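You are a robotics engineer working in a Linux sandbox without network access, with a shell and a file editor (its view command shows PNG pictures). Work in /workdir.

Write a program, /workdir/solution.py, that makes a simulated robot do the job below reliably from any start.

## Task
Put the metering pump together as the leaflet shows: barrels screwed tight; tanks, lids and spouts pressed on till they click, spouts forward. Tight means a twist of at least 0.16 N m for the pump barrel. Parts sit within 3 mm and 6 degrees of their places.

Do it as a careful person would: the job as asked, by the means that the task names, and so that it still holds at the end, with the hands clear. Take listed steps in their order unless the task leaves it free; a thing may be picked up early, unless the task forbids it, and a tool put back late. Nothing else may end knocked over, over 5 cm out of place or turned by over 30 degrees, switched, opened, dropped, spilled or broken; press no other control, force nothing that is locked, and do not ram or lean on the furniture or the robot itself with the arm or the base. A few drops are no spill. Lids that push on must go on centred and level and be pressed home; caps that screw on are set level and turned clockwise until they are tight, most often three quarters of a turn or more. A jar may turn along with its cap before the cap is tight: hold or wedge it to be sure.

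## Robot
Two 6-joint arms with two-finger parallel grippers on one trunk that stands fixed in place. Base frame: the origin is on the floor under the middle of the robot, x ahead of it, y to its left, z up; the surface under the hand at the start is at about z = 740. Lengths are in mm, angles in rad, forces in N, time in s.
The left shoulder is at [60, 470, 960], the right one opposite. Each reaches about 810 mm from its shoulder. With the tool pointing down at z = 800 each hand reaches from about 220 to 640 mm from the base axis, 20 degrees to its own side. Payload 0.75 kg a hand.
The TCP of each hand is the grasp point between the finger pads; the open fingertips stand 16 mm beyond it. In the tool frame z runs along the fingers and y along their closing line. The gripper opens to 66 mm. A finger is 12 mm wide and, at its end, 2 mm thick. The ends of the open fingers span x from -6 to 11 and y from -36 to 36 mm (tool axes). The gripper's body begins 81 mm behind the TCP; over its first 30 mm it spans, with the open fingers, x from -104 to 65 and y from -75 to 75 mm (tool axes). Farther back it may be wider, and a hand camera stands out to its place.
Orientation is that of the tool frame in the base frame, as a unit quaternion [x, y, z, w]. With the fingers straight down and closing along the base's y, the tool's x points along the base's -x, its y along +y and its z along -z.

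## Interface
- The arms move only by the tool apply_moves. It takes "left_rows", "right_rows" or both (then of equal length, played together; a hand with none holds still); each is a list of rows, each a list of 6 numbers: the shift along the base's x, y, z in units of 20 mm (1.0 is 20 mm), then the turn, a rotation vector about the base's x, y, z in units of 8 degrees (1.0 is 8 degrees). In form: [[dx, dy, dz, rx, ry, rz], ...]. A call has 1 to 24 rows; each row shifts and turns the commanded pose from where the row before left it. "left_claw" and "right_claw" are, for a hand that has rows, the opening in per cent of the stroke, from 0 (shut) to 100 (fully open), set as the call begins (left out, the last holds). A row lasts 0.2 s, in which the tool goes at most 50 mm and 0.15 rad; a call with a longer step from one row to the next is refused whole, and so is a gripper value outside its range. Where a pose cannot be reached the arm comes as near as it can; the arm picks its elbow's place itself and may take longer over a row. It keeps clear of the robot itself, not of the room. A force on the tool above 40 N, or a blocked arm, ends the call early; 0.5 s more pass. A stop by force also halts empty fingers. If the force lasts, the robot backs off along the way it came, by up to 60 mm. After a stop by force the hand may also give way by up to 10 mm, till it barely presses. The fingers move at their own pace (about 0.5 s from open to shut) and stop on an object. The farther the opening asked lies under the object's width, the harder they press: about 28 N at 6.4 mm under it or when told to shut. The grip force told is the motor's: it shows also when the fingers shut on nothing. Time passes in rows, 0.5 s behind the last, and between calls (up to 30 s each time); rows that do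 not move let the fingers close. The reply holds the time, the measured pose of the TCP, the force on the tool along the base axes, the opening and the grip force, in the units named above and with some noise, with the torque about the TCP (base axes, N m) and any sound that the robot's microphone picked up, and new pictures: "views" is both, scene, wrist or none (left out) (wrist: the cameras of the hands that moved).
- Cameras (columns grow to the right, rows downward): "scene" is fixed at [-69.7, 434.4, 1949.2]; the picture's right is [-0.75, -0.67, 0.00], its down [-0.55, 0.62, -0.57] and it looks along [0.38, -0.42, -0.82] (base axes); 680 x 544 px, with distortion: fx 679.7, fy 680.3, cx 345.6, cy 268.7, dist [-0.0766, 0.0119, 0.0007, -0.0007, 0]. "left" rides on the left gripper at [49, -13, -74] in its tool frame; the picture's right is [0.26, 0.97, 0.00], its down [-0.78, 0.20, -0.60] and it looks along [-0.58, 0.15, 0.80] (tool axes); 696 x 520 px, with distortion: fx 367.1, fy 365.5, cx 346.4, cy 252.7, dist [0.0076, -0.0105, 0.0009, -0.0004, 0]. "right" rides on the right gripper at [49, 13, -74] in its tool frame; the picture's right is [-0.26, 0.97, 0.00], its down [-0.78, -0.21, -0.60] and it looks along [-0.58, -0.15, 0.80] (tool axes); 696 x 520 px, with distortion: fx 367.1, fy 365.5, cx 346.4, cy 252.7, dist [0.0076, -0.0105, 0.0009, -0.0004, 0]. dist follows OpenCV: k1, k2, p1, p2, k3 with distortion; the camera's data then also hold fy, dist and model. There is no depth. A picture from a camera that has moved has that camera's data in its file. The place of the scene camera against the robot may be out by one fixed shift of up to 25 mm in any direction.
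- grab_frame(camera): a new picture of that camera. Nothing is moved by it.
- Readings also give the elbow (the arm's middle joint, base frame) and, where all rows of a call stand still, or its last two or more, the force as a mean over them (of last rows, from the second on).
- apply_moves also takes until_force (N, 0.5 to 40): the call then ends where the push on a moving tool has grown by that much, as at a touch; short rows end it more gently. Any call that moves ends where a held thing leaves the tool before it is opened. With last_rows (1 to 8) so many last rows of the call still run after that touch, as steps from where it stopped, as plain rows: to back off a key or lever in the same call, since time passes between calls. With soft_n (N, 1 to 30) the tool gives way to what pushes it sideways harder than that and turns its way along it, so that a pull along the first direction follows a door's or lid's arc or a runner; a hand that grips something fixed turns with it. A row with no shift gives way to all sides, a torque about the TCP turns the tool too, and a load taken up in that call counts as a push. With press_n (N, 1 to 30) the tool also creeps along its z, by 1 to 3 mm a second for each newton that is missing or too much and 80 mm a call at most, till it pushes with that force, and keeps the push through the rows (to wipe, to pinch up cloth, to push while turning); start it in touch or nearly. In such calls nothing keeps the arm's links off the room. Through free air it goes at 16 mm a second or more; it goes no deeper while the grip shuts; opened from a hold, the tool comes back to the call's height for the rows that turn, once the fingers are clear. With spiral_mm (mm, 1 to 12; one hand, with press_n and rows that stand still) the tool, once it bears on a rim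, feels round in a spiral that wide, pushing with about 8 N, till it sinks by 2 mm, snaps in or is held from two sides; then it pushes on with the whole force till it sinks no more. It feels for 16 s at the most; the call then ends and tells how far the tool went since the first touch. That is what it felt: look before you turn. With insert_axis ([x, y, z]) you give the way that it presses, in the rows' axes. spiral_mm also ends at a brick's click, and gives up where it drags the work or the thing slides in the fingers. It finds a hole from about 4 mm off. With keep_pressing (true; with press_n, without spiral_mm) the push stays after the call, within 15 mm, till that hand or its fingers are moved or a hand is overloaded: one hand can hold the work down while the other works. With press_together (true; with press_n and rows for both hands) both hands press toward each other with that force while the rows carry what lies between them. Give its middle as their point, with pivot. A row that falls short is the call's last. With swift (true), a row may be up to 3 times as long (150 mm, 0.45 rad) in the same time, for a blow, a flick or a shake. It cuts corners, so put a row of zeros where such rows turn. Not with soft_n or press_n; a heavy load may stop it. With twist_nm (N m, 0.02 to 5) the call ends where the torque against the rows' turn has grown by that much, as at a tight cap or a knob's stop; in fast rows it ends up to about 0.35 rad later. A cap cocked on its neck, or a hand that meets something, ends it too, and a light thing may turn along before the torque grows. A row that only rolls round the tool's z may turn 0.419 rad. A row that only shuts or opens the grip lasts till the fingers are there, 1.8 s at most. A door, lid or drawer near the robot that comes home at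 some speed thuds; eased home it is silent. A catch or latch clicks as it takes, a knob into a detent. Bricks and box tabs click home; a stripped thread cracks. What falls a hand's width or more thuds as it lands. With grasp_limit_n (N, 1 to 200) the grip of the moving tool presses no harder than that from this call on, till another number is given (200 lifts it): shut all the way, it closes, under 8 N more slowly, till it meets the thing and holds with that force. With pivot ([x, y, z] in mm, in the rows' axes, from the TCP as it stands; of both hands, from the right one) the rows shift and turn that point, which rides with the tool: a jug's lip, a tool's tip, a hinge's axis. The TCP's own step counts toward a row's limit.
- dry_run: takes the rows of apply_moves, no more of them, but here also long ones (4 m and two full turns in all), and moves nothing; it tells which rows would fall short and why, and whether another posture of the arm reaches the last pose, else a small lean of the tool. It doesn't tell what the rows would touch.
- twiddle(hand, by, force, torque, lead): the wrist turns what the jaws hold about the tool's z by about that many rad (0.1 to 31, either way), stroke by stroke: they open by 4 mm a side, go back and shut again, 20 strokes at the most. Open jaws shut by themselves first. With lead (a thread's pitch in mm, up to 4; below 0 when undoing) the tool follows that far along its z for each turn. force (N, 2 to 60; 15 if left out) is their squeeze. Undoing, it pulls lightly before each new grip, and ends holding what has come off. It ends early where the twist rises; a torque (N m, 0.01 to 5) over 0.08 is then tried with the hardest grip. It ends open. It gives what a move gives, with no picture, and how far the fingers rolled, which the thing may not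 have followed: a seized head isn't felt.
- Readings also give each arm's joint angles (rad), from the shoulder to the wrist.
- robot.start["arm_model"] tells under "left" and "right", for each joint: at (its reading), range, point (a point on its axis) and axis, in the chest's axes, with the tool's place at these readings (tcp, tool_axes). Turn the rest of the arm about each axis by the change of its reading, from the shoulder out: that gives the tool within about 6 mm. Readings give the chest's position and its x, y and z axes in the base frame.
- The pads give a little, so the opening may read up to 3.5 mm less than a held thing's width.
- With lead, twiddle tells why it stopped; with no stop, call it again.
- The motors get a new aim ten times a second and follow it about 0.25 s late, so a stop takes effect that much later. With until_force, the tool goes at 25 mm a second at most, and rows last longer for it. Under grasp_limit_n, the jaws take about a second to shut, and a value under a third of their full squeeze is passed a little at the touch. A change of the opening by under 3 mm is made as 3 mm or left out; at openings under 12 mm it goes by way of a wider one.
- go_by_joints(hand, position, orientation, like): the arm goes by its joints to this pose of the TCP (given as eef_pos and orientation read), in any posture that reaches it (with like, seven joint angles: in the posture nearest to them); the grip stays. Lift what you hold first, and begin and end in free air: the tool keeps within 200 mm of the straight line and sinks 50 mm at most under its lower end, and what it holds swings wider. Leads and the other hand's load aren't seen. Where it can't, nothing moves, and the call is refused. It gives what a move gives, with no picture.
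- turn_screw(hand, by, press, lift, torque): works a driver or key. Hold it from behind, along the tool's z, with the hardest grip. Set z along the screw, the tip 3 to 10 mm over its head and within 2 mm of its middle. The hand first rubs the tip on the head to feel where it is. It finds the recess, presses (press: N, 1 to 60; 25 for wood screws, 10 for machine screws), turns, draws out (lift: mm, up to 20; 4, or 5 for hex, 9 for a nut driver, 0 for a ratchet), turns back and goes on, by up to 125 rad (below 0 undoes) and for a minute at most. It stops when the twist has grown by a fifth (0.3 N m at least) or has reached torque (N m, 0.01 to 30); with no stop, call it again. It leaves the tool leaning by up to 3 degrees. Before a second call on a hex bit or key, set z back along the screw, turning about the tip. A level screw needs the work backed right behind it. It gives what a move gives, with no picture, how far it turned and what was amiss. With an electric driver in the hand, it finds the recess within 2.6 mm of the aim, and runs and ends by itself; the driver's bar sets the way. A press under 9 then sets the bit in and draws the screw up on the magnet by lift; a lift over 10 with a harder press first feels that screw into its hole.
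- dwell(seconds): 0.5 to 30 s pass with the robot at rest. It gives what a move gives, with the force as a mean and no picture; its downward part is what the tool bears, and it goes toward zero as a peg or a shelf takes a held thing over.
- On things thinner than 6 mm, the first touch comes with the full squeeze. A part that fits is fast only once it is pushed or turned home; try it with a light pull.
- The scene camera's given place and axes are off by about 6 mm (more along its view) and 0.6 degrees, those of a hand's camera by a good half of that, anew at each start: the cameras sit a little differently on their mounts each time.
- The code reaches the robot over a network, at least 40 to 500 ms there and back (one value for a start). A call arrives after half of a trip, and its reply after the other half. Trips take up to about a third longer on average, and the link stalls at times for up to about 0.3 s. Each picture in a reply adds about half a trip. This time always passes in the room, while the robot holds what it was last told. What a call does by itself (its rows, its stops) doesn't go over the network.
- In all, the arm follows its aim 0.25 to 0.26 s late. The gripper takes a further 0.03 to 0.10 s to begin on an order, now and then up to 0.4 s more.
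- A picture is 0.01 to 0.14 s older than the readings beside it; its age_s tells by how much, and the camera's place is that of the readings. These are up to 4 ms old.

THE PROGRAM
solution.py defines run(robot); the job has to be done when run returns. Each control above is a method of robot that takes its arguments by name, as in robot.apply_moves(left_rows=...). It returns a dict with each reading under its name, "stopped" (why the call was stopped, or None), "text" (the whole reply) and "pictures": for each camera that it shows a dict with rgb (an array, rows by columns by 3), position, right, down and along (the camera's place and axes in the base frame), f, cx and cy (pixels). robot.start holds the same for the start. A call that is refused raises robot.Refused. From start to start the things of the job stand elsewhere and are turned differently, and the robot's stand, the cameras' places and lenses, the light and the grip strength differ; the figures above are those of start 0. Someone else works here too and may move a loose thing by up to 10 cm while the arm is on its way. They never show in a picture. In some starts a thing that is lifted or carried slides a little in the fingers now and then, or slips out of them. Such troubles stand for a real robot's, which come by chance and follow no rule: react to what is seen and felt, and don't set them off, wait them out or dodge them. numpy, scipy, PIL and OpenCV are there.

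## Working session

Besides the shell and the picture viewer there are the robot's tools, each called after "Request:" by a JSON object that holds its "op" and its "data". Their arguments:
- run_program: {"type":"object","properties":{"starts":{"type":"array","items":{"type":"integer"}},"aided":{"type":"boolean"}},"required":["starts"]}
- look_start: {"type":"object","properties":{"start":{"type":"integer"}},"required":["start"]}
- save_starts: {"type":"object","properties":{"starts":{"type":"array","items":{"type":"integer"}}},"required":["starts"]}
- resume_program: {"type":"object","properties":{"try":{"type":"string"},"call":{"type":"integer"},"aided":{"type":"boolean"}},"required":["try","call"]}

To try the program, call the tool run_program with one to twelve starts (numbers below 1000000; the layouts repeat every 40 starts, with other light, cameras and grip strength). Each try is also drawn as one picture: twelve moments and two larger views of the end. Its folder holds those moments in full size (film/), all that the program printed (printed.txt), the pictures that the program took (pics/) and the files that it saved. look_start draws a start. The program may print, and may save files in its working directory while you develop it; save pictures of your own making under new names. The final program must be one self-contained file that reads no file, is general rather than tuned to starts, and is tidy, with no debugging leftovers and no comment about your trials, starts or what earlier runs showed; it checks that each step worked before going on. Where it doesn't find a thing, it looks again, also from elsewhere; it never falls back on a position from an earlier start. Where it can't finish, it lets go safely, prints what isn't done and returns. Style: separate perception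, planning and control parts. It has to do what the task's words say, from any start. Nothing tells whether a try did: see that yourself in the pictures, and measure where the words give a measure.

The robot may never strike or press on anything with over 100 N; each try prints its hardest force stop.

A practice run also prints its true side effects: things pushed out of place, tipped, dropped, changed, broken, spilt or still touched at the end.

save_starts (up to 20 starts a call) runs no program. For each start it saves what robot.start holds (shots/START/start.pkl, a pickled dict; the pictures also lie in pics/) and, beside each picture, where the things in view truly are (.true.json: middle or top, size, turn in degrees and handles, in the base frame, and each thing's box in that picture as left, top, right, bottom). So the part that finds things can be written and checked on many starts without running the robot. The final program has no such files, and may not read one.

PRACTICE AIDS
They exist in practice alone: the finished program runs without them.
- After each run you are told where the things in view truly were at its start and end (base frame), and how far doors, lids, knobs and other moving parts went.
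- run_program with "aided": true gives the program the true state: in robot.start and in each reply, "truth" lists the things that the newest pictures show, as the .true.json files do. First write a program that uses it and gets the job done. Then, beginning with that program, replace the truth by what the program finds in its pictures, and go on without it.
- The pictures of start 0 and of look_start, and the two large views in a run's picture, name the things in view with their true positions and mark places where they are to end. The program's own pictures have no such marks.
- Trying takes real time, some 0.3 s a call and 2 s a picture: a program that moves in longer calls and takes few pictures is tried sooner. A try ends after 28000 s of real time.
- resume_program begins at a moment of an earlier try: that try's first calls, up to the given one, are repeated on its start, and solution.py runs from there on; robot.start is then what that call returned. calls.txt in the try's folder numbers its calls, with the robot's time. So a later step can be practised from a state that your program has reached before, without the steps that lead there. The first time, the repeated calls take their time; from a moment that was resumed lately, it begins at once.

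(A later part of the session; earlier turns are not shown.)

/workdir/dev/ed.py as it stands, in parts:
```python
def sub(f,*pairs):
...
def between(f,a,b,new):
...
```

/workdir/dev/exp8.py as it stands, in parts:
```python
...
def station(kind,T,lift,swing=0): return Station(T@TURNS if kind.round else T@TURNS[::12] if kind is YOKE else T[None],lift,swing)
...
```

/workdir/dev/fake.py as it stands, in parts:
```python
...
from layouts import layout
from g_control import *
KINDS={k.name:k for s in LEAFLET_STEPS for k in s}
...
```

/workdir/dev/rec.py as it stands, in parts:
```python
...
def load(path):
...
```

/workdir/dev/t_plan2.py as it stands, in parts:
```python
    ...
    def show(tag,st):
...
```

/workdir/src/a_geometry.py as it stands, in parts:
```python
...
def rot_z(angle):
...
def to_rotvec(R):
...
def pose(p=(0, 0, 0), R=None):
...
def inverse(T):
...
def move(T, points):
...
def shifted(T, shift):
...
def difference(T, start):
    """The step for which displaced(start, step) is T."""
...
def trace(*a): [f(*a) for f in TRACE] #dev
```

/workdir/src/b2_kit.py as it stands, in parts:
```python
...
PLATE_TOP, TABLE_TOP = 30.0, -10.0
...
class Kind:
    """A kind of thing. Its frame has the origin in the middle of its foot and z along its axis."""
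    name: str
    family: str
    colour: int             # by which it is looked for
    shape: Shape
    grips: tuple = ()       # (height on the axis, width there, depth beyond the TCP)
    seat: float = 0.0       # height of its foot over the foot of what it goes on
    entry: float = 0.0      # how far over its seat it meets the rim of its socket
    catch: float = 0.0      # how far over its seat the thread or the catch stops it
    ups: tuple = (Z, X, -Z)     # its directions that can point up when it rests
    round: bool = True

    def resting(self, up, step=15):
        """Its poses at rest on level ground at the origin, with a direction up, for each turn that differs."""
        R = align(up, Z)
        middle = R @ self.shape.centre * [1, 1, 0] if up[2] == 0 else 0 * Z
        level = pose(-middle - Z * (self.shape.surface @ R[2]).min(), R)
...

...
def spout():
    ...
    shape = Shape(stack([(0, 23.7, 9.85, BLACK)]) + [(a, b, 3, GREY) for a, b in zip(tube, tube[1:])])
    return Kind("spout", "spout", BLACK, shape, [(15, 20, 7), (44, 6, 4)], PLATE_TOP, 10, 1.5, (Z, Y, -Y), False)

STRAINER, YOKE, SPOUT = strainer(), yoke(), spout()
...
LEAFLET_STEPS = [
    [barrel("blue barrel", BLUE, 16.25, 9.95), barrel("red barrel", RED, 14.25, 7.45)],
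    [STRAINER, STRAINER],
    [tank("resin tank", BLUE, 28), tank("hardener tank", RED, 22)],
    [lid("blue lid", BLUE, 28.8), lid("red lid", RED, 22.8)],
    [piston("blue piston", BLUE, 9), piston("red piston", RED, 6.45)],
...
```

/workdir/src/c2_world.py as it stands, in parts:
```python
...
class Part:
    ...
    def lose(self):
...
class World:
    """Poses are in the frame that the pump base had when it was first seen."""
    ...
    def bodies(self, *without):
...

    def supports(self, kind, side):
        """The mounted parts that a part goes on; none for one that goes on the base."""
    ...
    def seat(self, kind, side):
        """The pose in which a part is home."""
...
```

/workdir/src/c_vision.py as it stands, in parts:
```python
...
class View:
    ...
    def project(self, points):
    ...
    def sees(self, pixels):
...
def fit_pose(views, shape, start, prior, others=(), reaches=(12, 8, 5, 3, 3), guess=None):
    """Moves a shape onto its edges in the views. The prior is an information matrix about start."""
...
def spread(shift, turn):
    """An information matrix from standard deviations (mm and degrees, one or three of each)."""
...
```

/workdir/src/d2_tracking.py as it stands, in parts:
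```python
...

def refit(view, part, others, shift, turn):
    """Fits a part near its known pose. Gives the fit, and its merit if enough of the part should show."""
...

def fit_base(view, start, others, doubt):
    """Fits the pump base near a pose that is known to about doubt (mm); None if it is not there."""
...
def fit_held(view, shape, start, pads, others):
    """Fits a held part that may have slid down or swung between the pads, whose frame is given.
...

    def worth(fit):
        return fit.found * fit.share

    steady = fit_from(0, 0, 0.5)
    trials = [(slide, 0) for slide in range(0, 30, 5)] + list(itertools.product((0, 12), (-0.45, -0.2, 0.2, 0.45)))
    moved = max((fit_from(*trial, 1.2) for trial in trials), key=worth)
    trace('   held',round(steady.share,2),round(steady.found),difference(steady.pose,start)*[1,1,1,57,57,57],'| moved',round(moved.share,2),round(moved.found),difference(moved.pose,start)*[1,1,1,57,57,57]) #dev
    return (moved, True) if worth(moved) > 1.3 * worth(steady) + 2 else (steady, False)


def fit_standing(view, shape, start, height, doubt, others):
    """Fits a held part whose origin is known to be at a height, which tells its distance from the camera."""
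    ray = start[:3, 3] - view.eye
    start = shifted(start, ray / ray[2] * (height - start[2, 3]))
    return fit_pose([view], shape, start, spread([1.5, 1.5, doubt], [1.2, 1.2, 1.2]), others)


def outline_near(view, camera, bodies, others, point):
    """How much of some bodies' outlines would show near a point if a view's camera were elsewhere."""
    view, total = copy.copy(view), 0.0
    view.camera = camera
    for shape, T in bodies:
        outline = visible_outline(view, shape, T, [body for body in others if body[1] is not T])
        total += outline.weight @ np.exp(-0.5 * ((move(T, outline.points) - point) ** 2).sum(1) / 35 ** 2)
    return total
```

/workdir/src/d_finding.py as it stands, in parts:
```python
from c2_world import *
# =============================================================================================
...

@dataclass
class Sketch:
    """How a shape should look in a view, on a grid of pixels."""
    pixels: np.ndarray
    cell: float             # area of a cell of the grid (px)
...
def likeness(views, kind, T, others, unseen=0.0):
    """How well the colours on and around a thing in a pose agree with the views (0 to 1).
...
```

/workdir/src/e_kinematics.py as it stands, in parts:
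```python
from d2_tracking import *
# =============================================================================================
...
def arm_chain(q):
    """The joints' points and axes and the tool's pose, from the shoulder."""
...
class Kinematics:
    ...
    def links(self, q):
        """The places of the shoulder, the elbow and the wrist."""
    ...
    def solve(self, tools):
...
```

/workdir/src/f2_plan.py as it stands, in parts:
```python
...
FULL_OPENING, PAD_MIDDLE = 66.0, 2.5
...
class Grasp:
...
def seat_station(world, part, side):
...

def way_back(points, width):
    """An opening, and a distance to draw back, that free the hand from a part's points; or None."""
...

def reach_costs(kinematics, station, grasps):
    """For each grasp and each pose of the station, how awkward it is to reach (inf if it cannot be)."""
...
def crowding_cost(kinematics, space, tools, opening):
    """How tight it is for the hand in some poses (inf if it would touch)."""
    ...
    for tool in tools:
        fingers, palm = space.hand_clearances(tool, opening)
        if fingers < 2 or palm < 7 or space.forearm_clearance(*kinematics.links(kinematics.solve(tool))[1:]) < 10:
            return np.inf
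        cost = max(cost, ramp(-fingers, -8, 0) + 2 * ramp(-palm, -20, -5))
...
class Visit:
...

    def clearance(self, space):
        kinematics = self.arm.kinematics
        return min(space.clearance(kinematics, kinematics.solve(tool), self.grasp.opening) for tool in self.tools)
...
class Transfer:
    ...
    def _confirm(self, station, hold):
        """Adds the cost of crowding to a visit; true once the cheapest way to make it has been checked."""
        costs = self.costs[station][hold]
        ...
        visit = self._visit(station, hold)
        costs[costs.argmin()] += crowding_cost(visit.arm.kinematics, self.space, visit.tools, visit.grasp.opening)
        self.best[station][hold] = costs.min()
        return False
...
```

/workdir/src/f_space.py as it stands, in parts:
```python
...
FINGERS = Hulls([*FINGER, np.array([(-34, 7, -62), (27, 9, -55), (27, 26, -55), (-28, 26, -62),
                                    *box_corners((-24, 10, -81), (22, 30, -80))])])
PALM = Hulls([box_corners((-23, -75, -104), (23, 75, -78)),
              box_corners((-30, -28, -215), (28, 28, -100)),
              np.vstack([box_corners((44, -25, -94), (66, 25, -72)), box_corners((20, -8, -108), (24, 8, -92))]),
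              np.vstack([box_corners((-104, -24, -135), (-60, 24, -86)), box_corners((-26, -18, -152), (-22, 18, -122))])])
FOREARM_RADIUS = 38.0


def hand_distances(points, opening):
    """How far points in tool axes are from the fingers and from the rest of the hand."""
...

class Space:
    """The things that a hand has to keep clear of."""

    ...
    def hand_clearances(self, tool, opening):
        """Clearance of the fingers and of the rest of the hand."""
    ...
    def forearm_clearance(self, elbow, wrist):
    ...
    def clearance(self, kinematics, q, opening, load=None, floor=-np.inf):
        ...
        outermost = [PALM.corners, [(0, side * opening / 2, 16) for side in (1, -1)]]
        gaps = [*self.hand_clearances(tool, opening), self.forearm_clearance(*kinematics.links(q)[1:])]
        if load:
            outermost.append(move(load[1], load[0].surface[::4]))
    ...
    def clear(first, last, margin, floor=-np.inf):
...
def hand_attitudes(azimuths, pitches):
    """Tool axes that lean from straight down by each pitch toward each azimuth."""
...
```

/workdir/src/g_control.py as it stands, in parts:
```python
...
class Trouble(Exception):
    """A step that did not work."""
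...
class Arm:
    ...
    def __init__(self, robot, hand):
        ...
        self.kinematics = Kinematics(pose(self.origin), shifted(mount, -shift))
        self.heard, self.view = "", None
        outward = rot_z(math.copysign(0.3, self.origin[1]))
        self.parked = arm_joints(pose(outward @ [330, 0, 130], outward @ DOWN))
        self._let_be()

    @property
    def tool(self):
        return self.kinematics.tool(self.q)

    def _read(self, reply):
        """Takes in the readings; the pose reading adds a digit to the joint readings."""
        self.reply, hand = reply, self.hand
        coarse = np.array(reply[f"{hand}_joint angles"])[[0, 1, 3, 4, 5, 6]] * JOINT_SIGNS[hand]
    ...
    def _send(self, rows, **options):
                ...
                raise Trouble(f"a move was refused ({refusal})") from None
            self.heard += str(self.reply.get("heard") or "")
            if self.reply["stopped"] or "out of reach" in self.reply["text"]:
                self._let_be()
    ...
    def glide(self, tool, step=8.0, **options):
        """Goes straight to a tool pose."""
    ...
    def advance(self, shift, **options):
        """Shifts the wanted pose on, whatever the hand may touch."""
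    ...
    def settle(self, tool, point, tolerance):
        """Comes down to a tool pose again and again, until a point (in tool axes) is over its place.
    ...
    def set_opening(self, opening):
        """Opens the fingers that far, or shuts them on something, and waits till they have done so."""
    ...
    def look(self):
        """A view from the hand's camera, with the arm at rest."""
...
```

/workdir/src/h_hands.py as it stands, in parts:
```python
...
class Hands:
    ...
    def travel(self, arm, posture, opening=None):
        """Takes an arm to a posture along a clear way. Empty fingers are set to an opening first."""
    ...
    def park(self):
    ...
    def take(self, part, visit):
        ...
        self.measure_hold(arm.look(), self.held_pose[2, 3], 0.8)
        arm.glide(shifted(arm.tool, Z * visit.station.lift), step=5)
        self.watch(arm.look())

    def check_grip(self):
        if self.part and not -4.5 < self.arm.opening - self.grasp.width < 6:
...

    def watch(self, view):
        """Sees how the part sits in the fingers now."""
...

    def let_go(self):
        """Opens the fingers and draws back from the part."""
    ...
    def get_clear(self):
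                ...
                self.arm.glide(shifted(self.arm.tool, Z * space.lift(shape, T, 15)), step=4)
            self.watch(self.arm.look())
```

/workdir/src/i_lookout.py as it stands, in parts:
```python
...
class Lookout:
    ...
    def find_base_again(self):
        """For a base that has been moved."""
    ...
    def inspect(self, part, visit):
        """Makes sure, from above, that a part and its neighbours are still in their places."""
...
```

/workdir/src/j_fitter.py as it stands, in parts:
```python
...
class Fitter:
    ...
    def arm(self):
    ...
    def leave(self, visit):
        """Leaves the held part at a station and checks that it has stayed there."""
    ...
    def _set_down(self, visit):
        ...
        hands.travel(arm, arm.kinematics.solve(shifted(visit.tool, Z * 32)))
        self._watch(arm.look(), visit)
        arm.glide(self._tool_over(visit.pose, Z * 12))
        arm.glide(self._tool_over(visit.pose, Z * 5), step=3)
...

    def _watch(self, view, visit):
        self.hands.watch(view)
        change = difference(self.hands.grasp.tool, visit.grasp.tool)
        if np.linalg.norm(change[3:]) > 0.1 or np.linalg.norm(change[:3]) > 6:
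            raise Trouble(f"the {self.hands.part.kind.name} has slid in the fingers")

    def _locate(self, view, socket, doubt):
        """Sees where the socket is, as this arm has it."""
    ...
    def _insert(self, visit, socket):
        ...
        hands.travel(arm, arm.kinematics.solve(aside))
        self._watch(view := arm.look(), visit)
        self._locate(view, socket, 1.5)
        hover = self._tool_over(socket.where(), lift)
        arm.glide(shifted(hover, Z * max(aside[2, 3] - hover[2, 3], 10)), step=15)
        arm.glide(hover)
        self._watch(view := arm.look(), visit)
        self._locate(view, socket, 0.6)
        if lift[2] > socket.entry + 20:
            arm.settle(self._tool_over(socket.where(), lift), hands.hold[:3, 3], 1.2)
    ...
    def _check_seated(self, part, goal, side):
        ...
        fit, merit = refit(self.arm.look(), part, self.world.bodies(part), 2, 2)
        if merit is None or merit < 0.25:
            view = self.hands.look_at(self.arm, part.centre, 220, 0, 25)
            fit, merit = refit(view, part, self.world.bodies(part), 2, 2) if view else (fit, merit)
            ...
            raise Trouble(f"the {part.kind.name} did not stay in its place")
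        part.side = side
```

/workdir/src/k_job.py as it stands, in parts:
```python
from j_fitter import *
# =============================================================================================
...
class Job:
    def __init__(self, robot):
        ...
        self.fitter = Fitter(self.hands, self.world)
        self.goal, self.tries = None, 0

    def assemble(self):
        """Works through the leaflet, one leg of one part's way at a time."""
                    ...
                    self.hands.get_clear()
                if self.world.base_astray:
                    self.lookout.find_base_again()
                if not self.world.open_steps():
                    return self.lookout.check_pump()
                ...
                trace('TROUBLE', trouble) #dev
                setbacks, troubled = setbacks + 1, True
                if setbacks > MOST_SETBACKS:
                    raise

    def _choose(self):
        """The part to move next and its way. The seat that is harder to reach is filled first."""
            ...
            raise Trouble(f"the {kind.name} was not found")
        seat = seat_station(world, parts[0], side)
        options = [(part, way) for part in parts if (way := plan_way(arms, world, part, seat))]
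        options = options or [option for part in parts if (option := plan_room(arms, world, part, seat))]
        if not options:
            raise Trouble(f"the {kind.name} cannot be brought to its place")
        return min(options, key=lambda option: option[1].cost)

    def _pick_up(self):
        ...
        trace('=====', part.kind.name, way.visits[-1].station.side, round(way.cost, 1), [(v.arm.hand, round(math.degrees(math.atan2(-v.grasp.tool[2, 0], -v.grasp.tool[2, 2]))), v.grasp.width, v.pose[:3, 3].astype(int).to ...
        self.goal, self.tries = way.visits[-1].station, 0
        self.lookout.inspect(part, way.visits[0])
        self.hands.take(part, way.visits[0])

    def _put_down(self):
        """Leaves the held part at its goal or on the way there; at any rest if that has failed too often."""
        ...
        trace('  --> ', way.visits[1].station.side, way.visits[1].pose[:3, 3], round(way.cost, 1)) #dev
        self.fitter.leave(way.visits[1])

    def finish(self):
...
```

```bash
cd /workdir/dev && cat > /tmp/x.py <<'E'
import sys; sys.path.insert(0,'/workdir/dev')
from fake import *
W=World()
for step in LEAFLET_STEPS:
    for kind,side in zip(step,(1,-1) if len(step)>1 else (0,)):
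        if kind is SPOUT and side==1: continue
        p=[p for p in W.parts if p.kind is kind and not p.mounted][0]; p.pose=W.seat(kind,side); p.side=side
sp=Space(W.bodies()); seat=W.seat(SPOUT,1)
S=SPOUT.shape.surface; tube=S[S[:,2]>26]
for (h,d) in ((15,7),(18,11),(19,13)):
  for extra in (8,):
    print('height',h,'depth',d,'extra',extra,' cells: own tube(closed)/palm own/others fingers(open)/others palm')
    P=(15,25,35,42,50,60,70)
    print('az   ',*[f'{p:^15}' for p in P])
    for az in (-90,-75,-60,-45,-30,-20,-15,-10,-5,0,5,10):
        row=[]
        for p in P:
            att=hand_attitudes([math.radians(az)],[math.radians(p)])[0]; G=pose(Z*h-att@[2.5,0,d],att)
            f,pa=hand_distances(move(inverse(G),tube),20); f2,pa2=sp.hand_clearances(seat@G,20+extra)
            row.append(f'{f:3.0f}/{pa:3.0f}/{f2:3.0f}/{pa2:3.0f}' if min(f,f2)>0 and pa>3 else ' '*15)
        print(f'{az:4}',*row,sep=' |')
E
OMP_NUM_THREADS=1 python /tmp/x.py
```

```text
height 15 depth 7 extra 8  cells: own tube(closed)/palm own/others fingers(open)/others palm
az          15              25              35              42              50              60              70       
 -90 |                |                |                |                |                |                |  8/ 65/  0/ 12
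 -75 |                |                |  0/ 35/  4/  2 |  5/ 37/  4/  9 |  9/ 41/  5/ 17 |  9/ 48/  5/ 23 |  8/ 54/  6/ 12
 -60 |                |                |                |  0/ 31/  4/ 19 |  6/ 33/  5/ 26 |  9/ 38/  5/ 23 |  8/ 44/  6/ 12
 -45 |                |                |                |                |                |  5/ 30/  5/ 25 |  6/ 35/  6/ 11
 -30 |                |                |                |                |                |                |               
 -20 |  2/ 21/  4/ -2 |                |                |                |                |                |               
 -15 |  4/ 20/  3/ -2 |  3/ 19/  4/ 10 |  3/ 17/  4/ 23 |  3/ 16/  4/ 24 |  3/ 17/  5/ 25 |  2/ 19/  5/ 29 |  1/ 24/  6/ 19
 -10 |  8/ 19/  1/ -3 |  8/ 19/  2/ 10 |  7/ 16/  3/ 20 |  7/ 16/  4/ 21 |  7/ 16/  5/ 22 |  6/ 19/  5/ 25 |  6/ 23/  6/ 22
  -5 |                |                |  9/ 16/  0/ 18 |  9/ 15/  1/ 18 |  9/ 16/  1/ 19 |  9/ 18/  5/ 21 |  8/ 22/  6/ 22
   0 |                |                |                |                |                |  9/ 18/  1/ 18 |  8/ 22/  5/ 22
   5 |                |                |                |                |                |                |  8/ 22/  2/ 19
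  10 |                |                |                |                |                |                |               
height 18 depth 11 extra 8  cells: own tube(closed)/palm own/others fingers(open)/others palm
az          15              25              35              42              50              60              70       
 -90 |                |                |                |                |                |  8/ 62/  0/ 20 |  8/ 70/  1/ 17
 -75 |                |                |  0/ 41/  5/  8 |  5/ 44/  5/ 12 |  8/ 47/  6/ 19 |  8/ 53/  9/ 28 |  8/ 59/ 10/ 17
 -60 |                |                |                |  0/ 37/  9/ 21 |  6/ 39/ 10/ 28 |  8/ 43/ 10/ 28 |  8/ 49/ 10/ 16
 -45 |                |                |                |                |                |  3/ 35/ 10/ 29 |  4/ 40/ 10/ 16
 -30 |                |                |                |                |                |                |               
 -20 |  2/ 26/  4/  5 |                |                |                |                |                |               
 -15 |  5/ 25/  3/  5 |  3/ 26/  4/ 17 |  2/ 23/  7/ 29 |  2/ 23/  8/ 30 |  2/ 23/  9/ 31 |  1/ 25/  9/ 34 |  1/ 29/ 10/ 23
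 -10 |  8/ 25/  1/  4 |  7/ 26/  2/ 17 |  6/ 23/  4/ 27 |  6/ 22/  5/ 27 |  6/ 22/  5/ 28 |  6/ 24/  7/ 30 |  5/ 28/ 10/ 27
  -5 |                |  8/ 25/  0/ 16 |  8/ 23/  1/ 25 |  8/ 22/  1/ 24 |  8/ 22/  2/ 25 |  8/ 24/  5/ 27 |  8/ 27/ 10/ 27
   0 |                |                |                |                |                |  8/ 23/  4/ 23 |  8/ 27/  9/ 27
   5 |                |                |                |                |                |  8/ 24/  2/ 21 |  8/ 27/  5/ 24
  10 |                |                |                |                |                |                |  5/ 28/  2/ 21
height 19 depth 13 extra 8  cells: own tube(closed)/palm own/others fingers(open)/others palm
az          15              25              35              42              50              60              70       
 -90 |                |                |                |                |                |  8/ 65/  1/ 21 |  8/ 72/  2/ 18
 -75 |                |                |  1/ 44/  4/ 11 |  5/ 46/  6/ 14 |  8/ 50/  7/ 20 |  8/ 56/  9/ 30 |  8/ 62/ 10/ 18
 -60 |                |                |                |  1/ 40/  9/ 23 |  6/ 42/ 10/ 30 |  8/ 46/ 10/ 29 |  8/ 51/ 10/ 17
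 -45 |                |                |                |                |                |  2/ 38/ 10/ 30 |  3/ 42/ 10/ 17
 -30 |                |                |                |                |                |                |               
 -20 |  2/ 28/  5/  8 |                |                |                |                |                |               
 -15 |  5/ 28/  2/  7 |  3/ 29/  5/ 20 |  2/ 26/  7/ 32 |  1/ 25/  8/ 32 |  2/ 26/  9/ 34 |  1/ 27/  9/ 35 |  1/ 31/ 10/ 25
 -10 |  8/ 27/  1/  7 |  7/ 29/  3/ 20 |  6/ 26/  4/ 30 |  6/ 25/  5/ 30 |  6/ 25/  5/ 30 |  5/ 27/  7/ 33 |  5/ 30/ 10/ 28
  -5 |  8/ 27/  0/  7 |                |  8/ 25/  1/ 27 |  8/ 24/  1/ 27 |  8/ 24/  2/ 27 |  8/ 26/  4/ 29 |  8/ 30/ 10/ 28
   0 |                |                |                |                |                |  8/ 26/  2/ 26 |  8/ 29/  8/ 28
   5 |                |                |                |                |                |  8/ 26/  1/ 23 |  8/ 30/  5/ 26
  10 |                |                |                |                |                |                |  5/ 30/  0/ 23
```

```bash
cd /workdir && cat > dev/exp.py <<'E'
hands,world=job.hands,job.world; arm=hands.arm
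def yaws(tag):
    arm.look(); print(tag,[(round(t['yaw']),np.round(np.array(t['centre'])-robot.B).tolist(),t['tilt']) for t in robot.truth if t['name'] in('spout','pump base') and t['centre'][1]>-60],arm.force.round(),arm.opening,arm.heard); arm.heard=''
seat=world.seat(SPOUT,1); T=seat@pose(R=rot_z(math.radians(-10)))
att=hand_attitudes([math.radians(-8)],[math.radians(42)])[0]; pads=np.array([2.5,0,8.5]); G=pose(np.array([0,0,16])-att@pads,att)
arm.glide(shifted(arm.tool,Z*20))
hands.travel(arm,arm.kinematics.solve(T@G@pose(-Z*70)),29)
arm.glide(T@G@pose(-Z*5)); arm.glide(T@G,step=3); arm.settle(T@G,pads,0.6); yaws('around')
arm.set_opening(0); yaws('shut')
for a in (-7,-4,-1,2):
    arm.glide(seat@pose(R=rot_z(math.radians(a)))@G,touching=True); yaws(f'turn {a} {np.round(difference(arm.tool,seat@pose(R=rot_z(math.radians(a)))@G)*[1,1,1,57,57,57],1)}')
arm.set_opening(29); yaws('open'); arm.set_opening(0)
for k in range(6):
    arm.advance(Z*3); yaws(f'pull {k}')
E
python dev/build.py dev
```

```text
(no output)
```

Request:
{"op": "resume_program", "data": {"try": "023_start15", "call": 807, "aided": true}}

```text
start 15: the program ran to its end; ended at 1413 s after 35 calls; force stops 0; side effects: pump spout0 is still touched; picture: runs/025_start15/film.png
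truly, at the start (base frame, mm): strainer middle [526.0, -303.0, 767.0], turned 102.0 degrees; piston middle [370.0, -250.0, 795.0], turned 90.0 degrees; strainer middle [626.0, -367.0, 767.0], turned 64.0 degrees; piston middle [370.0, -310.0, 795.0], turned 90.0 degrees; yoke middle [430.0, 336.0, 770.0], turned 104.0 degrees; resin tank middle [628.0, 132.0, 797.0], turned -3.0 degrees; tank lid middle [566.0, 313.0, 759.0], turned 36.0 degrees; pump barrel middle [472.0, 142.0, 779.0], turned -92.0 degrees; spout middle [366.0, 358.0, 785.0], turned 173.0 degrees; hardener tank middle [579.0, -431.0, 797.0], turned -157.0 degrees; tank lid middle [508.0, -210.0, 759.0], turned 25.0 degrees; pump barrel middle [493.0, -444.0, 779.0], turned -150.0 degrees; spout middle [563.0, 193.0, 785.0], turned 155.0 degrees; pump base middle [435.0, -50.0, 770.0], turned -90.0 degrees; green carrying board middle [470.0, -50.0, 751.0], turned -90.0 degrees
truly, at the end (base frame, mm): piston middle [418.0, -5.0, 836.0], turned 151.0 degrees; yoke middle [418.0, -50.0, 885.0], turned -90.0 degrees; resin tank middle [487.0, -5.0, 828.0], turned -17.0 degrees; tank lid middle [487.0, -5.0, 878.0], turned 36.0 degrees; pump barrel middle [417.0, -5.0, 809.0], turned -76.0 degrees; spout middle [345.0, -32.0, 833.0], turned -89.0 degrees; hardener tank middle [487.0, -95.0, 828.0], turned -110.0 degrees; tank lid middle [487.0, -95.0, 878.0], turned 25.0 degrees; pump barrel middle [417.0, -95.0, 809.0], turned -86.0 degrees; spout middle [346.0, -70.0, 815.0], turned -91.0 degrees; pump base middle [435.0, -50.0, 770.0], turned -90.0 degrees; green carrying board middle [470.0, -50.0, 751.0], turned -90.0 degrees
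around [(-100, [-88.0, 24.0, 65.0], 0), (-90, [0.0, 0.0, 20.0], 0)] [-3.  9.  3.] 28.5 snap
shut [(-100, [-88.0, 24.0, 65.0], 0), (-90, [0.0, 0.0, 20.0], 0)] [-5. 11.  6.] 18.9 
turn -7 [ 0.3  0.1 -0.3 -0.3  0.1  0. ] [(-97, [-89.0, 23.0, 65.0], 1), (-90, [0.0, 0.0, 20.0], 0)] [-1.  8.  3.] 18.9 pop
turn -4 [ 0.6 -0.2  0.6 -0.3  0.2 -0.2] [(-95, [-89.0, 22.0, 66.0], 1), (-90, [0.0, 0.0, 20.0], 0)] [-3. 11.  3.] 18.9 
turn -1 [ 0.3  0.3  1.  -0.3  0.3 -0.3] [(-92, [-89.0, 21.0, 67.0], 1), (-90, [0.0, 0.0, 20.0], 0)] [-2. 10.  2.] 18.9 
turn 2 [ 0.8 -0.3  0.5  0.   0.2 -0.4] [(-89, [-88.0, 19.0, 66.0], 0), (-90, [0.0, 0.0, 20.0], 0)] [-4. 13.  4.] 18.9 
open [(-89, [-89.0, 19.0, 66.0], 0), (-90, [0.0, 0.0, 20.0], 0)] [-0. -0. -0.] 28.8 
pull 0 [(-89, [-89.0, 19.0, 68.0], 0), (-90, [0.0, 0.0, 20.0], 0)] [ 4. -8. -7.] 18.9 
pull 1 [(-89, [-89.0, 19.0, 72.0], 0), (-90, [0.0, 0.0, 20.0], 0)] [ 4. -6. -7.] 18.9 
pull 2 [(-89, [-90.0, 18.0, 77.0], 0), (-90, [0.0, 0.0, 20.0], 0)] [ 2. -5. -6.] 18.9 
pull 3 [(-89, [-90.0, 18.0, 79.0], 0), (-90, [0.0, 0.0, 20.0], 0)] [ 2. -5. -6.] 18.9 
pull 4 [(-89, [-90.0, 18.0, 80.0], 0), (-90, [0.0, 0.0, 20.0], 0)] [ 1.  0. -6.] 18.9 
pull 5 [(-89, [-90.0, 18.0, 83.0], 0), (-90, [0.0, 0.0, 20.0], 0)] [ 1. -1. -6.] 18.9
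```

```bash
cd /workdir && cat > dev/exp.py <<'E'
import re
hands,world=job.hands,job.world; arm=hands.arm
hands.park()
r=arm.reply; p0=np.array(r['left_eef_pos']); R0=Rotation.from_quat(r['left_orientation']).as_matrix()
print(arm.origin)
for y,az,pitch in ((100,0,0),(100,0,40),(100,-60,45),(100,-90,60),(100,0,70),(-50,-10,40),(250,-30,40),(330,-30,40),(100,-150,10),(100,-60,-20)):
  res=[]
  for z in (880,920,950,970,985,1000,1020):
    R=hand_attitudes([math.radians(az)],[math.radians(pitch)])[0]
    p1=np.array([220,y,z])+R[:,2]*200
    rows=[np.r_[(p1-p0)/20,np.degrees(to_rotvec(R@R0.T))/8].tolist()]+[[-0.25,0,0,0,0,0]]*23
    t=robot.robot.dry_run(left_rows=rows)['text']
    m=re.search(r'row ([\d, ]+)\(row \d+: ([^;]*)',t)
    if not m: res.append('-'); continue
    n=[int(k) for k in m.group(1).split(',')]; first=24
    while first in n: first-=1
    res.append(f"{225-5*(first+1)}{'' if 'body' in m.group(2) else '?'}" if first<24 else '-')
  print(y,az,pitch,*res)
E
python dev/build.py dev; python - <<'E'
import sys,glob; sys.path.insert(0,'/workdir/dev')
from rec import *
import collections
for f in sorted(glob.glob('/workdir/runs/023*/calls.pkl')):
    print(f.split('/')[-2],collections.Counter(str(c[2].get('heard')) for c in load(f) if c[2].get('heard')))
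E
```

```text
023_start0 Counter({'snap': 6})
023_start13 Counter({'snap': 6})
023_start15 Counter({'snap': 6})
023_start17 Counter()
023_start2 Counter({'snap': 5})
023_start20 Counter({'snap': 5})
023_start4 Counter({'snap': 6})
023_start9 Counter({'snap': 6})
```

Request:
{"op": "resume_program", "data": {"try": "023_start15", "call": 807, "aided": true}}

```text
start 15: the program ran to its end; ended at 1382 s after 72 calls; force stops 0; side effects: none; picture: runs/026_start15/film.png
truly, at the start (base frame, mm): strainer middle [526.0, -303.0, 767.0], turned 102.0 degrees; piston middle [370.0, -250.0, 795.0], turned 90.0 degrees; strainer middle [626.0, -367.0, 767.0], turned 64.0 degrees; piston middle [370.0, -310.0, 795.0], turned 90.0 degrees; yoke middle [430.0, 336.0, 770.0], turned 104.0 degrees; resin tank middle [628.0, 132.0, 797.0], turned -3.0 degrees; tank lid middle [566.0, 313.0, 759.0], turned 36.0 degrees; pump barrel middle [472.0, 142.0, 779.0], turned -92.0 degrees; spout middle [366.0, 358.0, 785.0], turned 173.0 degrees; hardener tank middle [579.0, -431.0, 797.0], turned -157.0 degrees; tank lid middle [508.0, -210.0, 759.0], turned 25.0 degrees; pump barrel middle [493.0, -444.0, 779.0], turned -150.0 degrees; spout middle [563.0, 193.0, 785.0], turned 155.0 degrees; pump base middle [435.0, -50.0, 770.0], turned -90.0 degrees; green carrying board middle [470.0, -50.0, 751.0], turned -90.0 degrees
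truly, at the end (base frame, mm): piston middle [417.0, -5.0, 836.0], turned 151.0 degrees; yoke middle [418.0, -50.0, 885.0], turned -90.0 degrees; resin tank middle [487.0, -5.0, 828.0], turned -18.0 degrees; tank lid middle [487.0, -5.0, 878.0], turned 36.0 degrees; pump barrel middle [417.0, -5.0, 809.0], turned -76.0 degrees; spout middle [347.0, -26.0, 815.0], turned -100.0 degrees; hardener tank middle [487.0, -95.0, 828.0], turned -110.0 degrees; tank lid middle [487.0, -95.0, 878.0], turned 25.0 degrees; pump barrel middle [417.0, -95.0, 809.0], turned -86.0 degrees; spout middle [346.0, -70.0, 815.0], turned -91.0 degrees; teal t-shirt middle [707.0, 618.0, 786.0], its own corners (two of the hem, then the upper outer ends) [[712.0, 646.0, 786.0], [614.0, 608.0, 741.0], [690.0, 644.0, 741.0], [780.0, 499.0, 741.0]], the middle of its top edge [695.0, 589.0, 747.0], 12% lying open
[ 60. 470. 960.]
100 0 0 220 220 220 205 200 195 190
100 0 40 190 155 155 - - - -
100 -60 45 210 205 180 135 115 - -
100 -90 60 220 215 - - - - -
100 0 70 155 - - - - - -
-50 -10 40 185 155 155 - - - -
250 -30 40 190 165 165 110 - - -
330 -30 40 220? 170? 165? 110? - - -
100 -150 10 220 220 220 220 220 220 220
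100 -60 -20 220 220 220 220 220 220 220
```

View /workdir/start0/pics/000_scene.png

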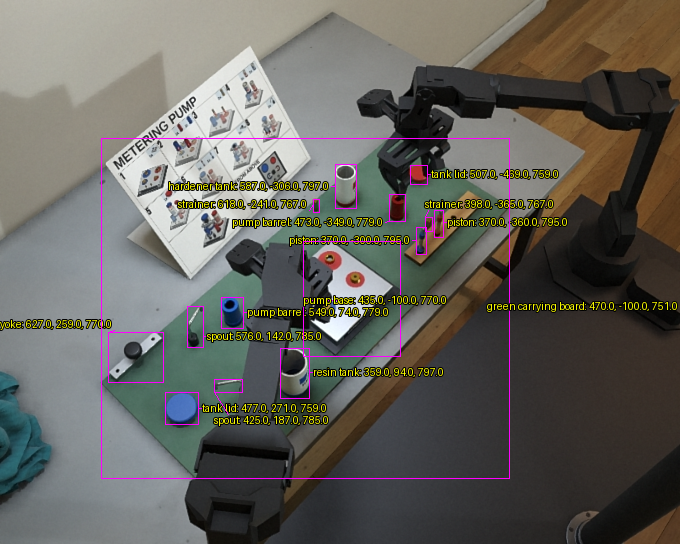

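```bash
cd /workdir/dev && cat > /tmp/x.py <<'E'
import sys; sys.path.insert(0,'/workdir/dev')
from fake import *
D={(0,0):[None,None,None,205,200,195,190],(0,40):[190,155,155,0,0,0,0],(-60,45):[210,205,180,135,115,0,0],(-90,60):[None,215,0,0,0,0,0],(0,70):[155,0,0,0,0,0,0]}
Zs=(880,920,950,970,985,1000,1020)
def pts(az,p,x,z,C):
    R=hand_attitudes([math.radians(az)],[math.radians(p)])[0]; return move(pose(np.array([x,0,z])+R[:,2]*200,R),C)
def gap(P,x0,z0):
    d=np.c_[P[:,0]-x0,P[:,2]-z0]; return (np.linalg.norm(np.maximum(d,0),axis=1)+np.minimum(d.max(1),0)).min()
F=FINGERS.corners+Y*12; C=np.vstack([PALM.corners,F,F*[1,-1,1]])
for x0,z0 in ((150,830),(165,830),(180,830),(180,800),(200,780)):
    print(x0,z0)
    for (az,p),L in D.items():
        print('  ',az,p,*[ '  .  ' if l is None else f'{gap(pts(az,p,l+2.5,z,C),x0,z0):5.0f}' if l else f'({gap(pts(az,p,105,z,C),x0,z0):3.0f})' for l,z in zip(L,Zs)])
E
OMP_NUM_THREADS=1 python /tmp/x.py
```

```text
150 830
   0 0   .     .     .      12    25    26    34
   0 40    45    25    25 ( -0) ( 15) ( 30) ( 50)
   -60 45    23    19    18     3    18 ( 21) ( 36)
   -90 60   .       9 ( -1) ( 19) ( 34) ( 49) ( 69)
   0 70    29 ( 32) ( 39) ( 53) ( 65) ( 79) ( 97)
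165 830
   0 0   .     .     .      12    10    14    19
   0 40    43    10    10 ( -0) ( 15) ( 30) ( 50)
   -60 45     8     7    10     3    15 ( 12) ( 32)
   -90 60   .       9 ( -1) ( 19) ( 34) ( 49) ( 69)
   0 70    29 ( 17) ( 28) ( 45) ( 59) ( 74) ( 92)
180 830
   0 0   .     .     .      -2    -2     6     4
   0 40    30    -5    -4 ( -0) ( 15) ( 30) ( 50)
   -60 45    -7    -2    -2     3    -0 ( 11) ( 31)
   -90 60   .      -0 ( -1) ( 19) ( 34) ( 49) ( 69)
   0 70    29 (  2) ( 22) ( 41) ( 54) ( 68) ( 87)
180 800
   0 0   .     .     .      10    14     9     6
   0 40    30    -4    13 ( 30) ( 45) ( 60) ( 76)
   -60 45    -4    17    13    23    26 ( 41) ( 61)
   -90 60   .      12 ( 29) ( 49) ( 64) ( 79) ( 99)
   0 70    55 ( 22) ( 50) ( 68) ( 82) ( 97) (116)
200 780
   0 0   .     .     .      -1    -6     4    24
   0 40    10    -0    30 ( 42) ( 51) ( 62) ( 79)
   -60 45    -3     8    33    31    46 ( 61) ( 81)
   -90 60   .      19 ( 49) ( 69) ( 84) ( 99) (119)
   0 70    35 ( 34) ( 64) ( 84) ( 99) (114) (134)
```

```bash
cd /workdir/dev && rm exp.py && cat ed.py && cat > /tmp/e.py <<'E'
import sys; sys.path.insert(0,'/workdir/dev')
from ed import *
sub('b2_kit',
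 ('''    round: bool = True
''','''    round: bool = True
    play: float = 14.0      # how much wider than it the fingers open at least
'''),
 ('[(15, 20, 7), (44, 6, 4)], PLATE_TOP, 10, 1.5, (Z, Y, -Y), False)','[(16, 20, 8.5), (15, 20, 12)], PLATE_TOP, 10, 1.5, (Z, Y, -Y), False, 9)'))

between('d2_tracking','def refit(','def fit_base(','''def worth(fit):
    return fit.found * fit.share


def fit_any_turn(view, kind, start, prior, others, reaches=(12, 8, 5, 3, 3)):
    """Fits a part that may also have turned a little about its own axis."""
    if kind.round:
        return fit_pose([view], kind.shape, start, prior, others, reaches)
    free = np.r_[0, 0, 0, start[:3, 2]] * math.radians(4)
    prior = np.linalg.inv(np.linalg.inv(prior) + np.outer(free, free))
    return max((fit_pose([view], kind.shape, start, prior, others, reaches, start @ pose(R=rot_z(turn)))
                for turn in np.radians([0, -3, 3, -7, 7])), key=worth)


def refit(view, part, others, shift, turn):
    """Fits a part near its known pose. Gives the fit, and its merit if enough of the part should show."""
    fit = fit_any_turn(view, part.kind, part.pose, spread(shift, turn), others, (16, 10, 6, 4, 3, 3))
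    merit = fit.share * math.sqrt(likeness([view], part.kind, fit.pose, others, unseen=0.6))
    shows = fit.expected > 12 and view.sees(view.project(part.centre))
    trace('   refit',part.kind.name,round(merit,2),round(fit.share,2),round(fit.expected),shows,difference(fit.pose,part.pose)*[1,1,1,57,57,57]) #dev
    return fit, merit if shows else None


''')
sub('d2_tracking',
 ('''    def worth(fit):
        return fit.found * fit.share

    steady''','    steady'),
 ('def fit_standing(view, shape, start','def fit_standing(view, kind, start'),
 ('return fit_pose([view], shape, start, spread([1.5, 1.5, doubt], [1.2, 1.2, 1.2]), others)','return fit_any_turn(view, kind, start, spread([1.5, 1.5, doubt], 1.2), others)'))

sub('f_space',
 ('''FOREARM_RADIUS = 38.0
''','''FOREARM_RADIUS, WRIST_RADIUS = 38.0, 50.0
DECK_EDGE = np.array([120.0, -130.0])       # x and z of the front edge of the robot's deck, from a shoulder
'''),
 ('''class Space:
''','''def deck_gap(q):
    """How far the wrist and the hand are from the deck that the arms stand on."""
    joints, _, tool = arm_chain(q)
    beyond = np.vstack([joints[-1], tool[:3, 3], move(tool, PALM.corners)])[:, ::2] - DECK_EDGE
    gaps = np.linalg.norm(np.maximum(beyond, 0), axis=1) + np.minimum(beyond.max(1), 0)
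    return min(gaps[0] - WRIST_RADIUS, gaps.min())


class Space:
'''),
 ('''        gaps = [*self.hand_clearances(tool, opening), self.forearm_clearance(*kinematics.links(q)[1:])]
''','''        gaps = [*self.hand_clearances(tool, opening), self.forearm_clearance(*kinematics.links(q)[1:]), deck_gap(q) + 15]
'''))

between('f2_plan','def way_back(','def reach_costs(','''def way_back(points, least):
    """An opening, and a distance to draw back, that free the hand from a part's points; or None."""
    for opening in np.minimum(least + np.array([0, 8, 16]), FULL_OPENING):
        for back in range(0, 130, 10):
            gap = min(hand_distances(points + Z * back, opening))
            if gap > 18:
                return opening, back
            if gap < 3.5:
                break
    return None


def sight_cost(kind, azimuth, pitch):
    """The camera sees a held part best from below, and a spout's turn when its outlet is near but not in front."""
    cost = pitch ** 2 + 1.5 * min(max(-pitch, 0), 0.6)
    if kind is SPOUT:
        cost += 3 * math.sin(azimuth) ** 2 + 3 * (math.cos(azimuth) > 0.7 and -0.1 < pitch < 0.55)
    return cost


@functools.cache
def grasps_of(kind):
    """Ways to take a part, with the fingers closing across its axis, also if it is turned a little otherwise."""
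    azimuths = [0] if kind.round else [-11, -6, 6, 11, *range(0, 360, 15)]
    pitches = [*range(-170, 181, 10), 35, 45, 55] if kind.round else [-45, -30, -15, 0, 15, 25, 35, 42, 50, 60, 75, 90, 110]
    surface = np.vstack([kind.shape.surface @ rot_z(turn) for turn in ((0,) if kind.round else (-0.06, 0.06))])
    grasps = []
    for rank, (height, width, depth) in enumerate(kind.grips):
        pads = np.array([PAD_MIDDLE, 0, depth])
        for azimuth, pitch in itertools.product(np.radians(azimuths), np.radians(pitches)):
            attitude = hand_attitudes([azimuth], [pitch])[0]
            tool = pose(Z * height - attitude @ pads, attitude)
            points = move(inverse(tool), surface)
            fingers, palm = hand_distances(points, width)
            if fingers > -0.8 and palm > 6 and (way := way_back(points, width + kind.play)):
                grasps.append(Grasp(tool, pads, width, *way, 0.5 * rank + sight_cost(kind, azimuth, pitch)))
    return grasps


''')
sub('f2_plan',
 ('''        fingers, palm = space.hand_clearances(tool, opening)
        if fingers < 2 or palm < 7 or space.forearm_clearance(*kinematics.links(kinematics.solve(tool))[1:]) < 10:
''','''        q, (fingers, palm) = kinematics.solve(tool), space.hand_clearances(tool, opening)
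        palm = min(palm, deck_gap(q) + 4)
        if fingers < 2 or palm < 7 or space.forearm_clearance(*kinematics.links(q)[1:]) < 10:
'''),
 ('''    def clearance(self, space):
''','''    @property
    def failures(self):
        """How often a step went wrong with this hand in nearly the same pose."""
        return sum(np.linalg.norm(difference(self.tool, tool) / [25, 25, 25, 0.3, 0.3, 0.3]) < 1 for tool in self.arm.failed)

    def clearance(self, space):
'''),
 ('''        """Adds the cost of crowding to a visit;''','''        """Adds the cost of crowding and of failures to a visit;'''),
 ('''        costs[costs.argmin()] += crowding_cost(visit.arm.kinematics, self.space, visit.tools, visit.grasp.opening)
''','''        costs[costs.argmin()] += 0.7 * visit.failures ** 2 \\
            + crowding_cost(visit.arm.kinematics, self.space, visit.tools, visit.grasp.opening)
'''))

sub('g_control',
 ('''        self.heard, self.view = "", None
''','''        self.heard, self.view = "", None
        self.pops, self.failed = [], []     # tool poses at which a catch was heard to let go, and a step went wrong
'''),
 ('''            self.heard += str(self.reply.get("heard") or "")
''','''            self.heard += (sound := str(self.reply.get("heard") or ""))
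            self.pops += [self.tool] * ("pop" in sound)
'''))

sub('h_hands',
 ('''        arm.glide(shifted(arm.tool, Z * visit.station.lift), step=5)
        self.watch(arm.look())
''','''        arm.glide(shifted(arm.tool, Z * visit.station.lift), step=5)
        arm.pops.clear()
        self.watch()
'''),
 ('            self.watch(self.arm.look())','            self.watch()'))
between('h_hands','    def watch(','    def let_go(','''    def watch(self):
        """Sees how the part sits in the fingers now and gives the view. A slide has to show before two backgrounds."""
        arm = self.arm
        for second in (False, True):
            if second:
                arm.glide(shifted(arm.tool, Z * 18))
            view = arm.look()
            self.check_grip()
            fit, moved = fit_held(view, self.part.kind.shape, arm.tool @ inverse(self.anchor.tool),
                                  arm.tool @ pose(self.grasp.pads), self.world.bodies())
            self.grasp = replace(self.grasp, tool=inverse(fit.pose) @ arm.tool)
            if not moved:
                return view
        self.anchor = self.grasp
        return view

    def measure_hold(self, view, height, doubt):
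        """The same, and better, while the part stands at a known height."""
        fit = fit_standing(view, self.part.kind, self.held_pose, height, doubt, self.world.bodies())
        trace('   standing', round(fit.share, 2), round(fit.found), difference(fit.pose, self.held_pose) * [1, 1, 1, 57, 57, 57]) #dev
        if fit.share > 0.2:
            self.grasp = self.anchor = replace(self.grasp, tool=inverse(fit.pose) @ self.arm.tool)

''')

sub('j_fitter',
 ('        self._watch(arm.look(), visit)\n','        self._watch(visit)\n'),
 ('''    def _watch(self, view, visit):
        self.hands.watch(view)
''','''    def _watch(self, visit):
        view = self.hands.watch()
'''),
 ('''has slid in the fingers")
''','''has slid in the fingers")
        return view
'''),
 ('''        self._watch(view := arm.look(), visit)
        self._locate(view, socket, 1.5)
''','''        self._locate(self._watch(visit), socket, 1.5)
'''),
 ('''        arm.glide(hover)
        self._watch(view := arm.look(), visit)
        self._locate(view, socket, 0.6)
''','''        arm.glide(hover)
        self._locate(self._watch(visit), socket, 0.6)
'''),
 ('''            self._watch(view := arm.look(), visit)
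            self._locate(view, socket, 0.6)
''','''            self._locate(view := self._watch(visit), socket, 0.6)
'''),
 ('''        if merit is None or merit < 0.25:
''','''        if merit is None or merit < 0.25 or part.kind is SPOUT:
'''),
 ('''        part.side = side''','''        if part.kind is SPOUT and merit is not None and merit > 0.3 and abs(miss[5]) > SPOUT_PLAY:
            part.pose = goal @ pose(R=rot_z(miss[5]))
            raise Trouble("the spout does not point forward")
        part.side = side'''),
 ('''

@dataclass
class Socket''','''SPOUT_PLAY = math.radians(4)


@dataclass
class Socket'''))

sub('c2_world',
 ('''    def supports(self''','''    def loosen(self, point):
        """A catch has let go near a point, so the spouts there have to be put on anew."""
        for part in self.parts:
            if part.kind is SPOUT and part.mounted and np.linalg.norm(part.centre - point) < 110:
                part.side = None

    def supports(self'''))

sub('k_job',
 ('''        self.goal, self.tries = None, 0

''','''        self.goal, self.tries, self.visit = None, 0, None

'''),
 ('''                if self.world.base_astray:
                    self.lookout.find_base_again()
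''','''                self._take_stock()
'''),
 ('''                setbacks, troubled = setbacks + 1, True
''','''                setbacks, troubled = setbacks + 1, True
                if self.visit:
                    self.visit.arm.failed.append(self.visit.tool)
'''),
 ('''    def _choose(self):''','''    def _take_stock(self):
        self.visit = None
        if self.world.base_astray:
            self.lookout.find_base_again()
        for arm in self.hands.arms:
            while arm.pops:
                self.world.loosen(arm.pops.pop()[:3, 3])

    def _choose(self):'''),
 ('''        seat = seat_station(world, parts[0], side)
''','''        parts = [part for part in parts if np.linalg.norm((part.pose - world.seat(kind, side))[:3, 3]) < 15] or parts
        seat = seat_station(world, parts[0], side)
'''),
 ('''        if not options:
            raise''','''        if not options:
            for part in parts:
                part.lose()
            raise'''),
 ('''        self.goal, self.tries = way.visits[-1].station, 0
        self.lookout.inspect(part, way.visits[0])
        self.hands.take(part, way.visits[0])
''','''        self.goal, self.tries = way.visits[-1].station, 0
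        self.visit = way.visits[0]
        self.lookout.inspect(part, self.visit)
        self.hands.take(part, self.visit)
'''),
 ('''        self.fitter.leave(way.visits[1])
''','''        self.visit = way.visits[1]
        self.fitter.leave(self.visit)
'''))
E
python /tmp/e.py && cat fake.py | head -30
```

```text
def sub(f,*pairs):
    f='/workdir/src/'+f; s=open(f).read()
    for a,b in pairs:
        assert s.count(a)==1,(f,a,s.count(a))
        s=s.replace(a,b)
    open(f,'w').write(s)
def between(f,a,b,new):
    f='/workdir/src/'+f; s=open(f).read(); assert s.count(a)==1,(a,s.count(a))
    i=s.index(a); j=s.index(b,i+1) if b else len(s); open(f,'w').write(s[:i]+new+s[j:])Traceback (most recent call last):
  File "/tmp/e.py", line 3, in <module>
    sub('b2_kit',
    ~~~^^^^^^^^^^
     ('''    round: bool = True
     ^^^^^^^^^^^^^^^^^^^^^^^^^^
    ...<2 lines>...
    '''),
    ^^^^^
     ('[(15, 20, 7), (44, 6, 4)], PLATE_TOP, 10, 1.5, (Z, Y, -Y), False)','[(16, 20, 8.5), (15, 20, 12)], PLATE_TOP, 10, 1.5, (Z, Y, -Y), False, 9)'))
     ^^^^^^^^^^^^^^^^^^^^^^^^^^^^^^^^^^^^^^^^^^^^^^^^^^^^^^^^^^^^^^^^^^^^^^^^^^^^^^^^^^^^^^^^^^^^^^^^^^^^^^^^^^^^^^^^^^^^^^^^^^^^^^^^^^^^^^^^^^^^^^^^^
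  File "/workdir/dev/ed.py", line 2, in sub
    f='/workdir/src/'+f; s=open(f).read()
                           ~~~~^^^
FileNotFoundError: [Errno 2] No such file or directory: '/workdir/src/b2_kit'
```

```bash
cd /workdir/dev && sed -i "s#f='/workdir/src/'+f;#f='/workdir/src/'+f.removesuffix('.py')+'.py';#" ed.py && python /tmp/e.py && cat fake.py | head -30
```

```text
"dev: layouts from truth for offline planning"
from rec import *
from layouts import layout
from g_control import *
KINDS={k.name:k for s in LEAFLET_STEPS for k in s}
def kind_of(t):
    n,s=t['name'],t.get('size',[0])[0]
    return KINDS.get({'pump barrel':'blue barrel' if s>35 else 'red barrel','tank lid':'blue lid' if s>50 else 'red lid','piston':'blue piston' if s>15 else 'red piston'}.get(n,n))
def true_pose(t):
    k=kind_of(t); c=np.array(t['c'],float); yaw=np.radians(t['yaw']); tilt=np.radians(t['tilt'])
    if k is SPOUT and tilt<0.3: R=rot_z(yaw+np.pi/2); return pose(np.r_[c[:2],t['foot_top_z'][0]-750]+R[:,0]*21,R)
    if k is YOKE and tilt<0.3: return pose(np.r_[c[:2],t['foot_top_z'][0]-750],rot_z(yaw+np.pi/2))
    if tilt<0.05: return pose(np.r_[c[:2],t['foot_top_z'][0]-750])
    R=rot_z(0)@rot_y(tilt); return pose(c-R[:,2]*t['size'][2]/2,R)
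RACKS=Shape(boxes=[((-87,-405,0),(-43,-175,12),WOOD)])
class FakeArm:
    def __init__(s,h,B): s.hand=h; s.kinematics=Kinematics(pose(np.array([60,470 if h=='left' else -470,960.])-B),pose()); o=rot_z(0.3 if h=='left' else -0.3); s.parked=arm_joints(pose(o@[330,0,130],o@DOWN))
```

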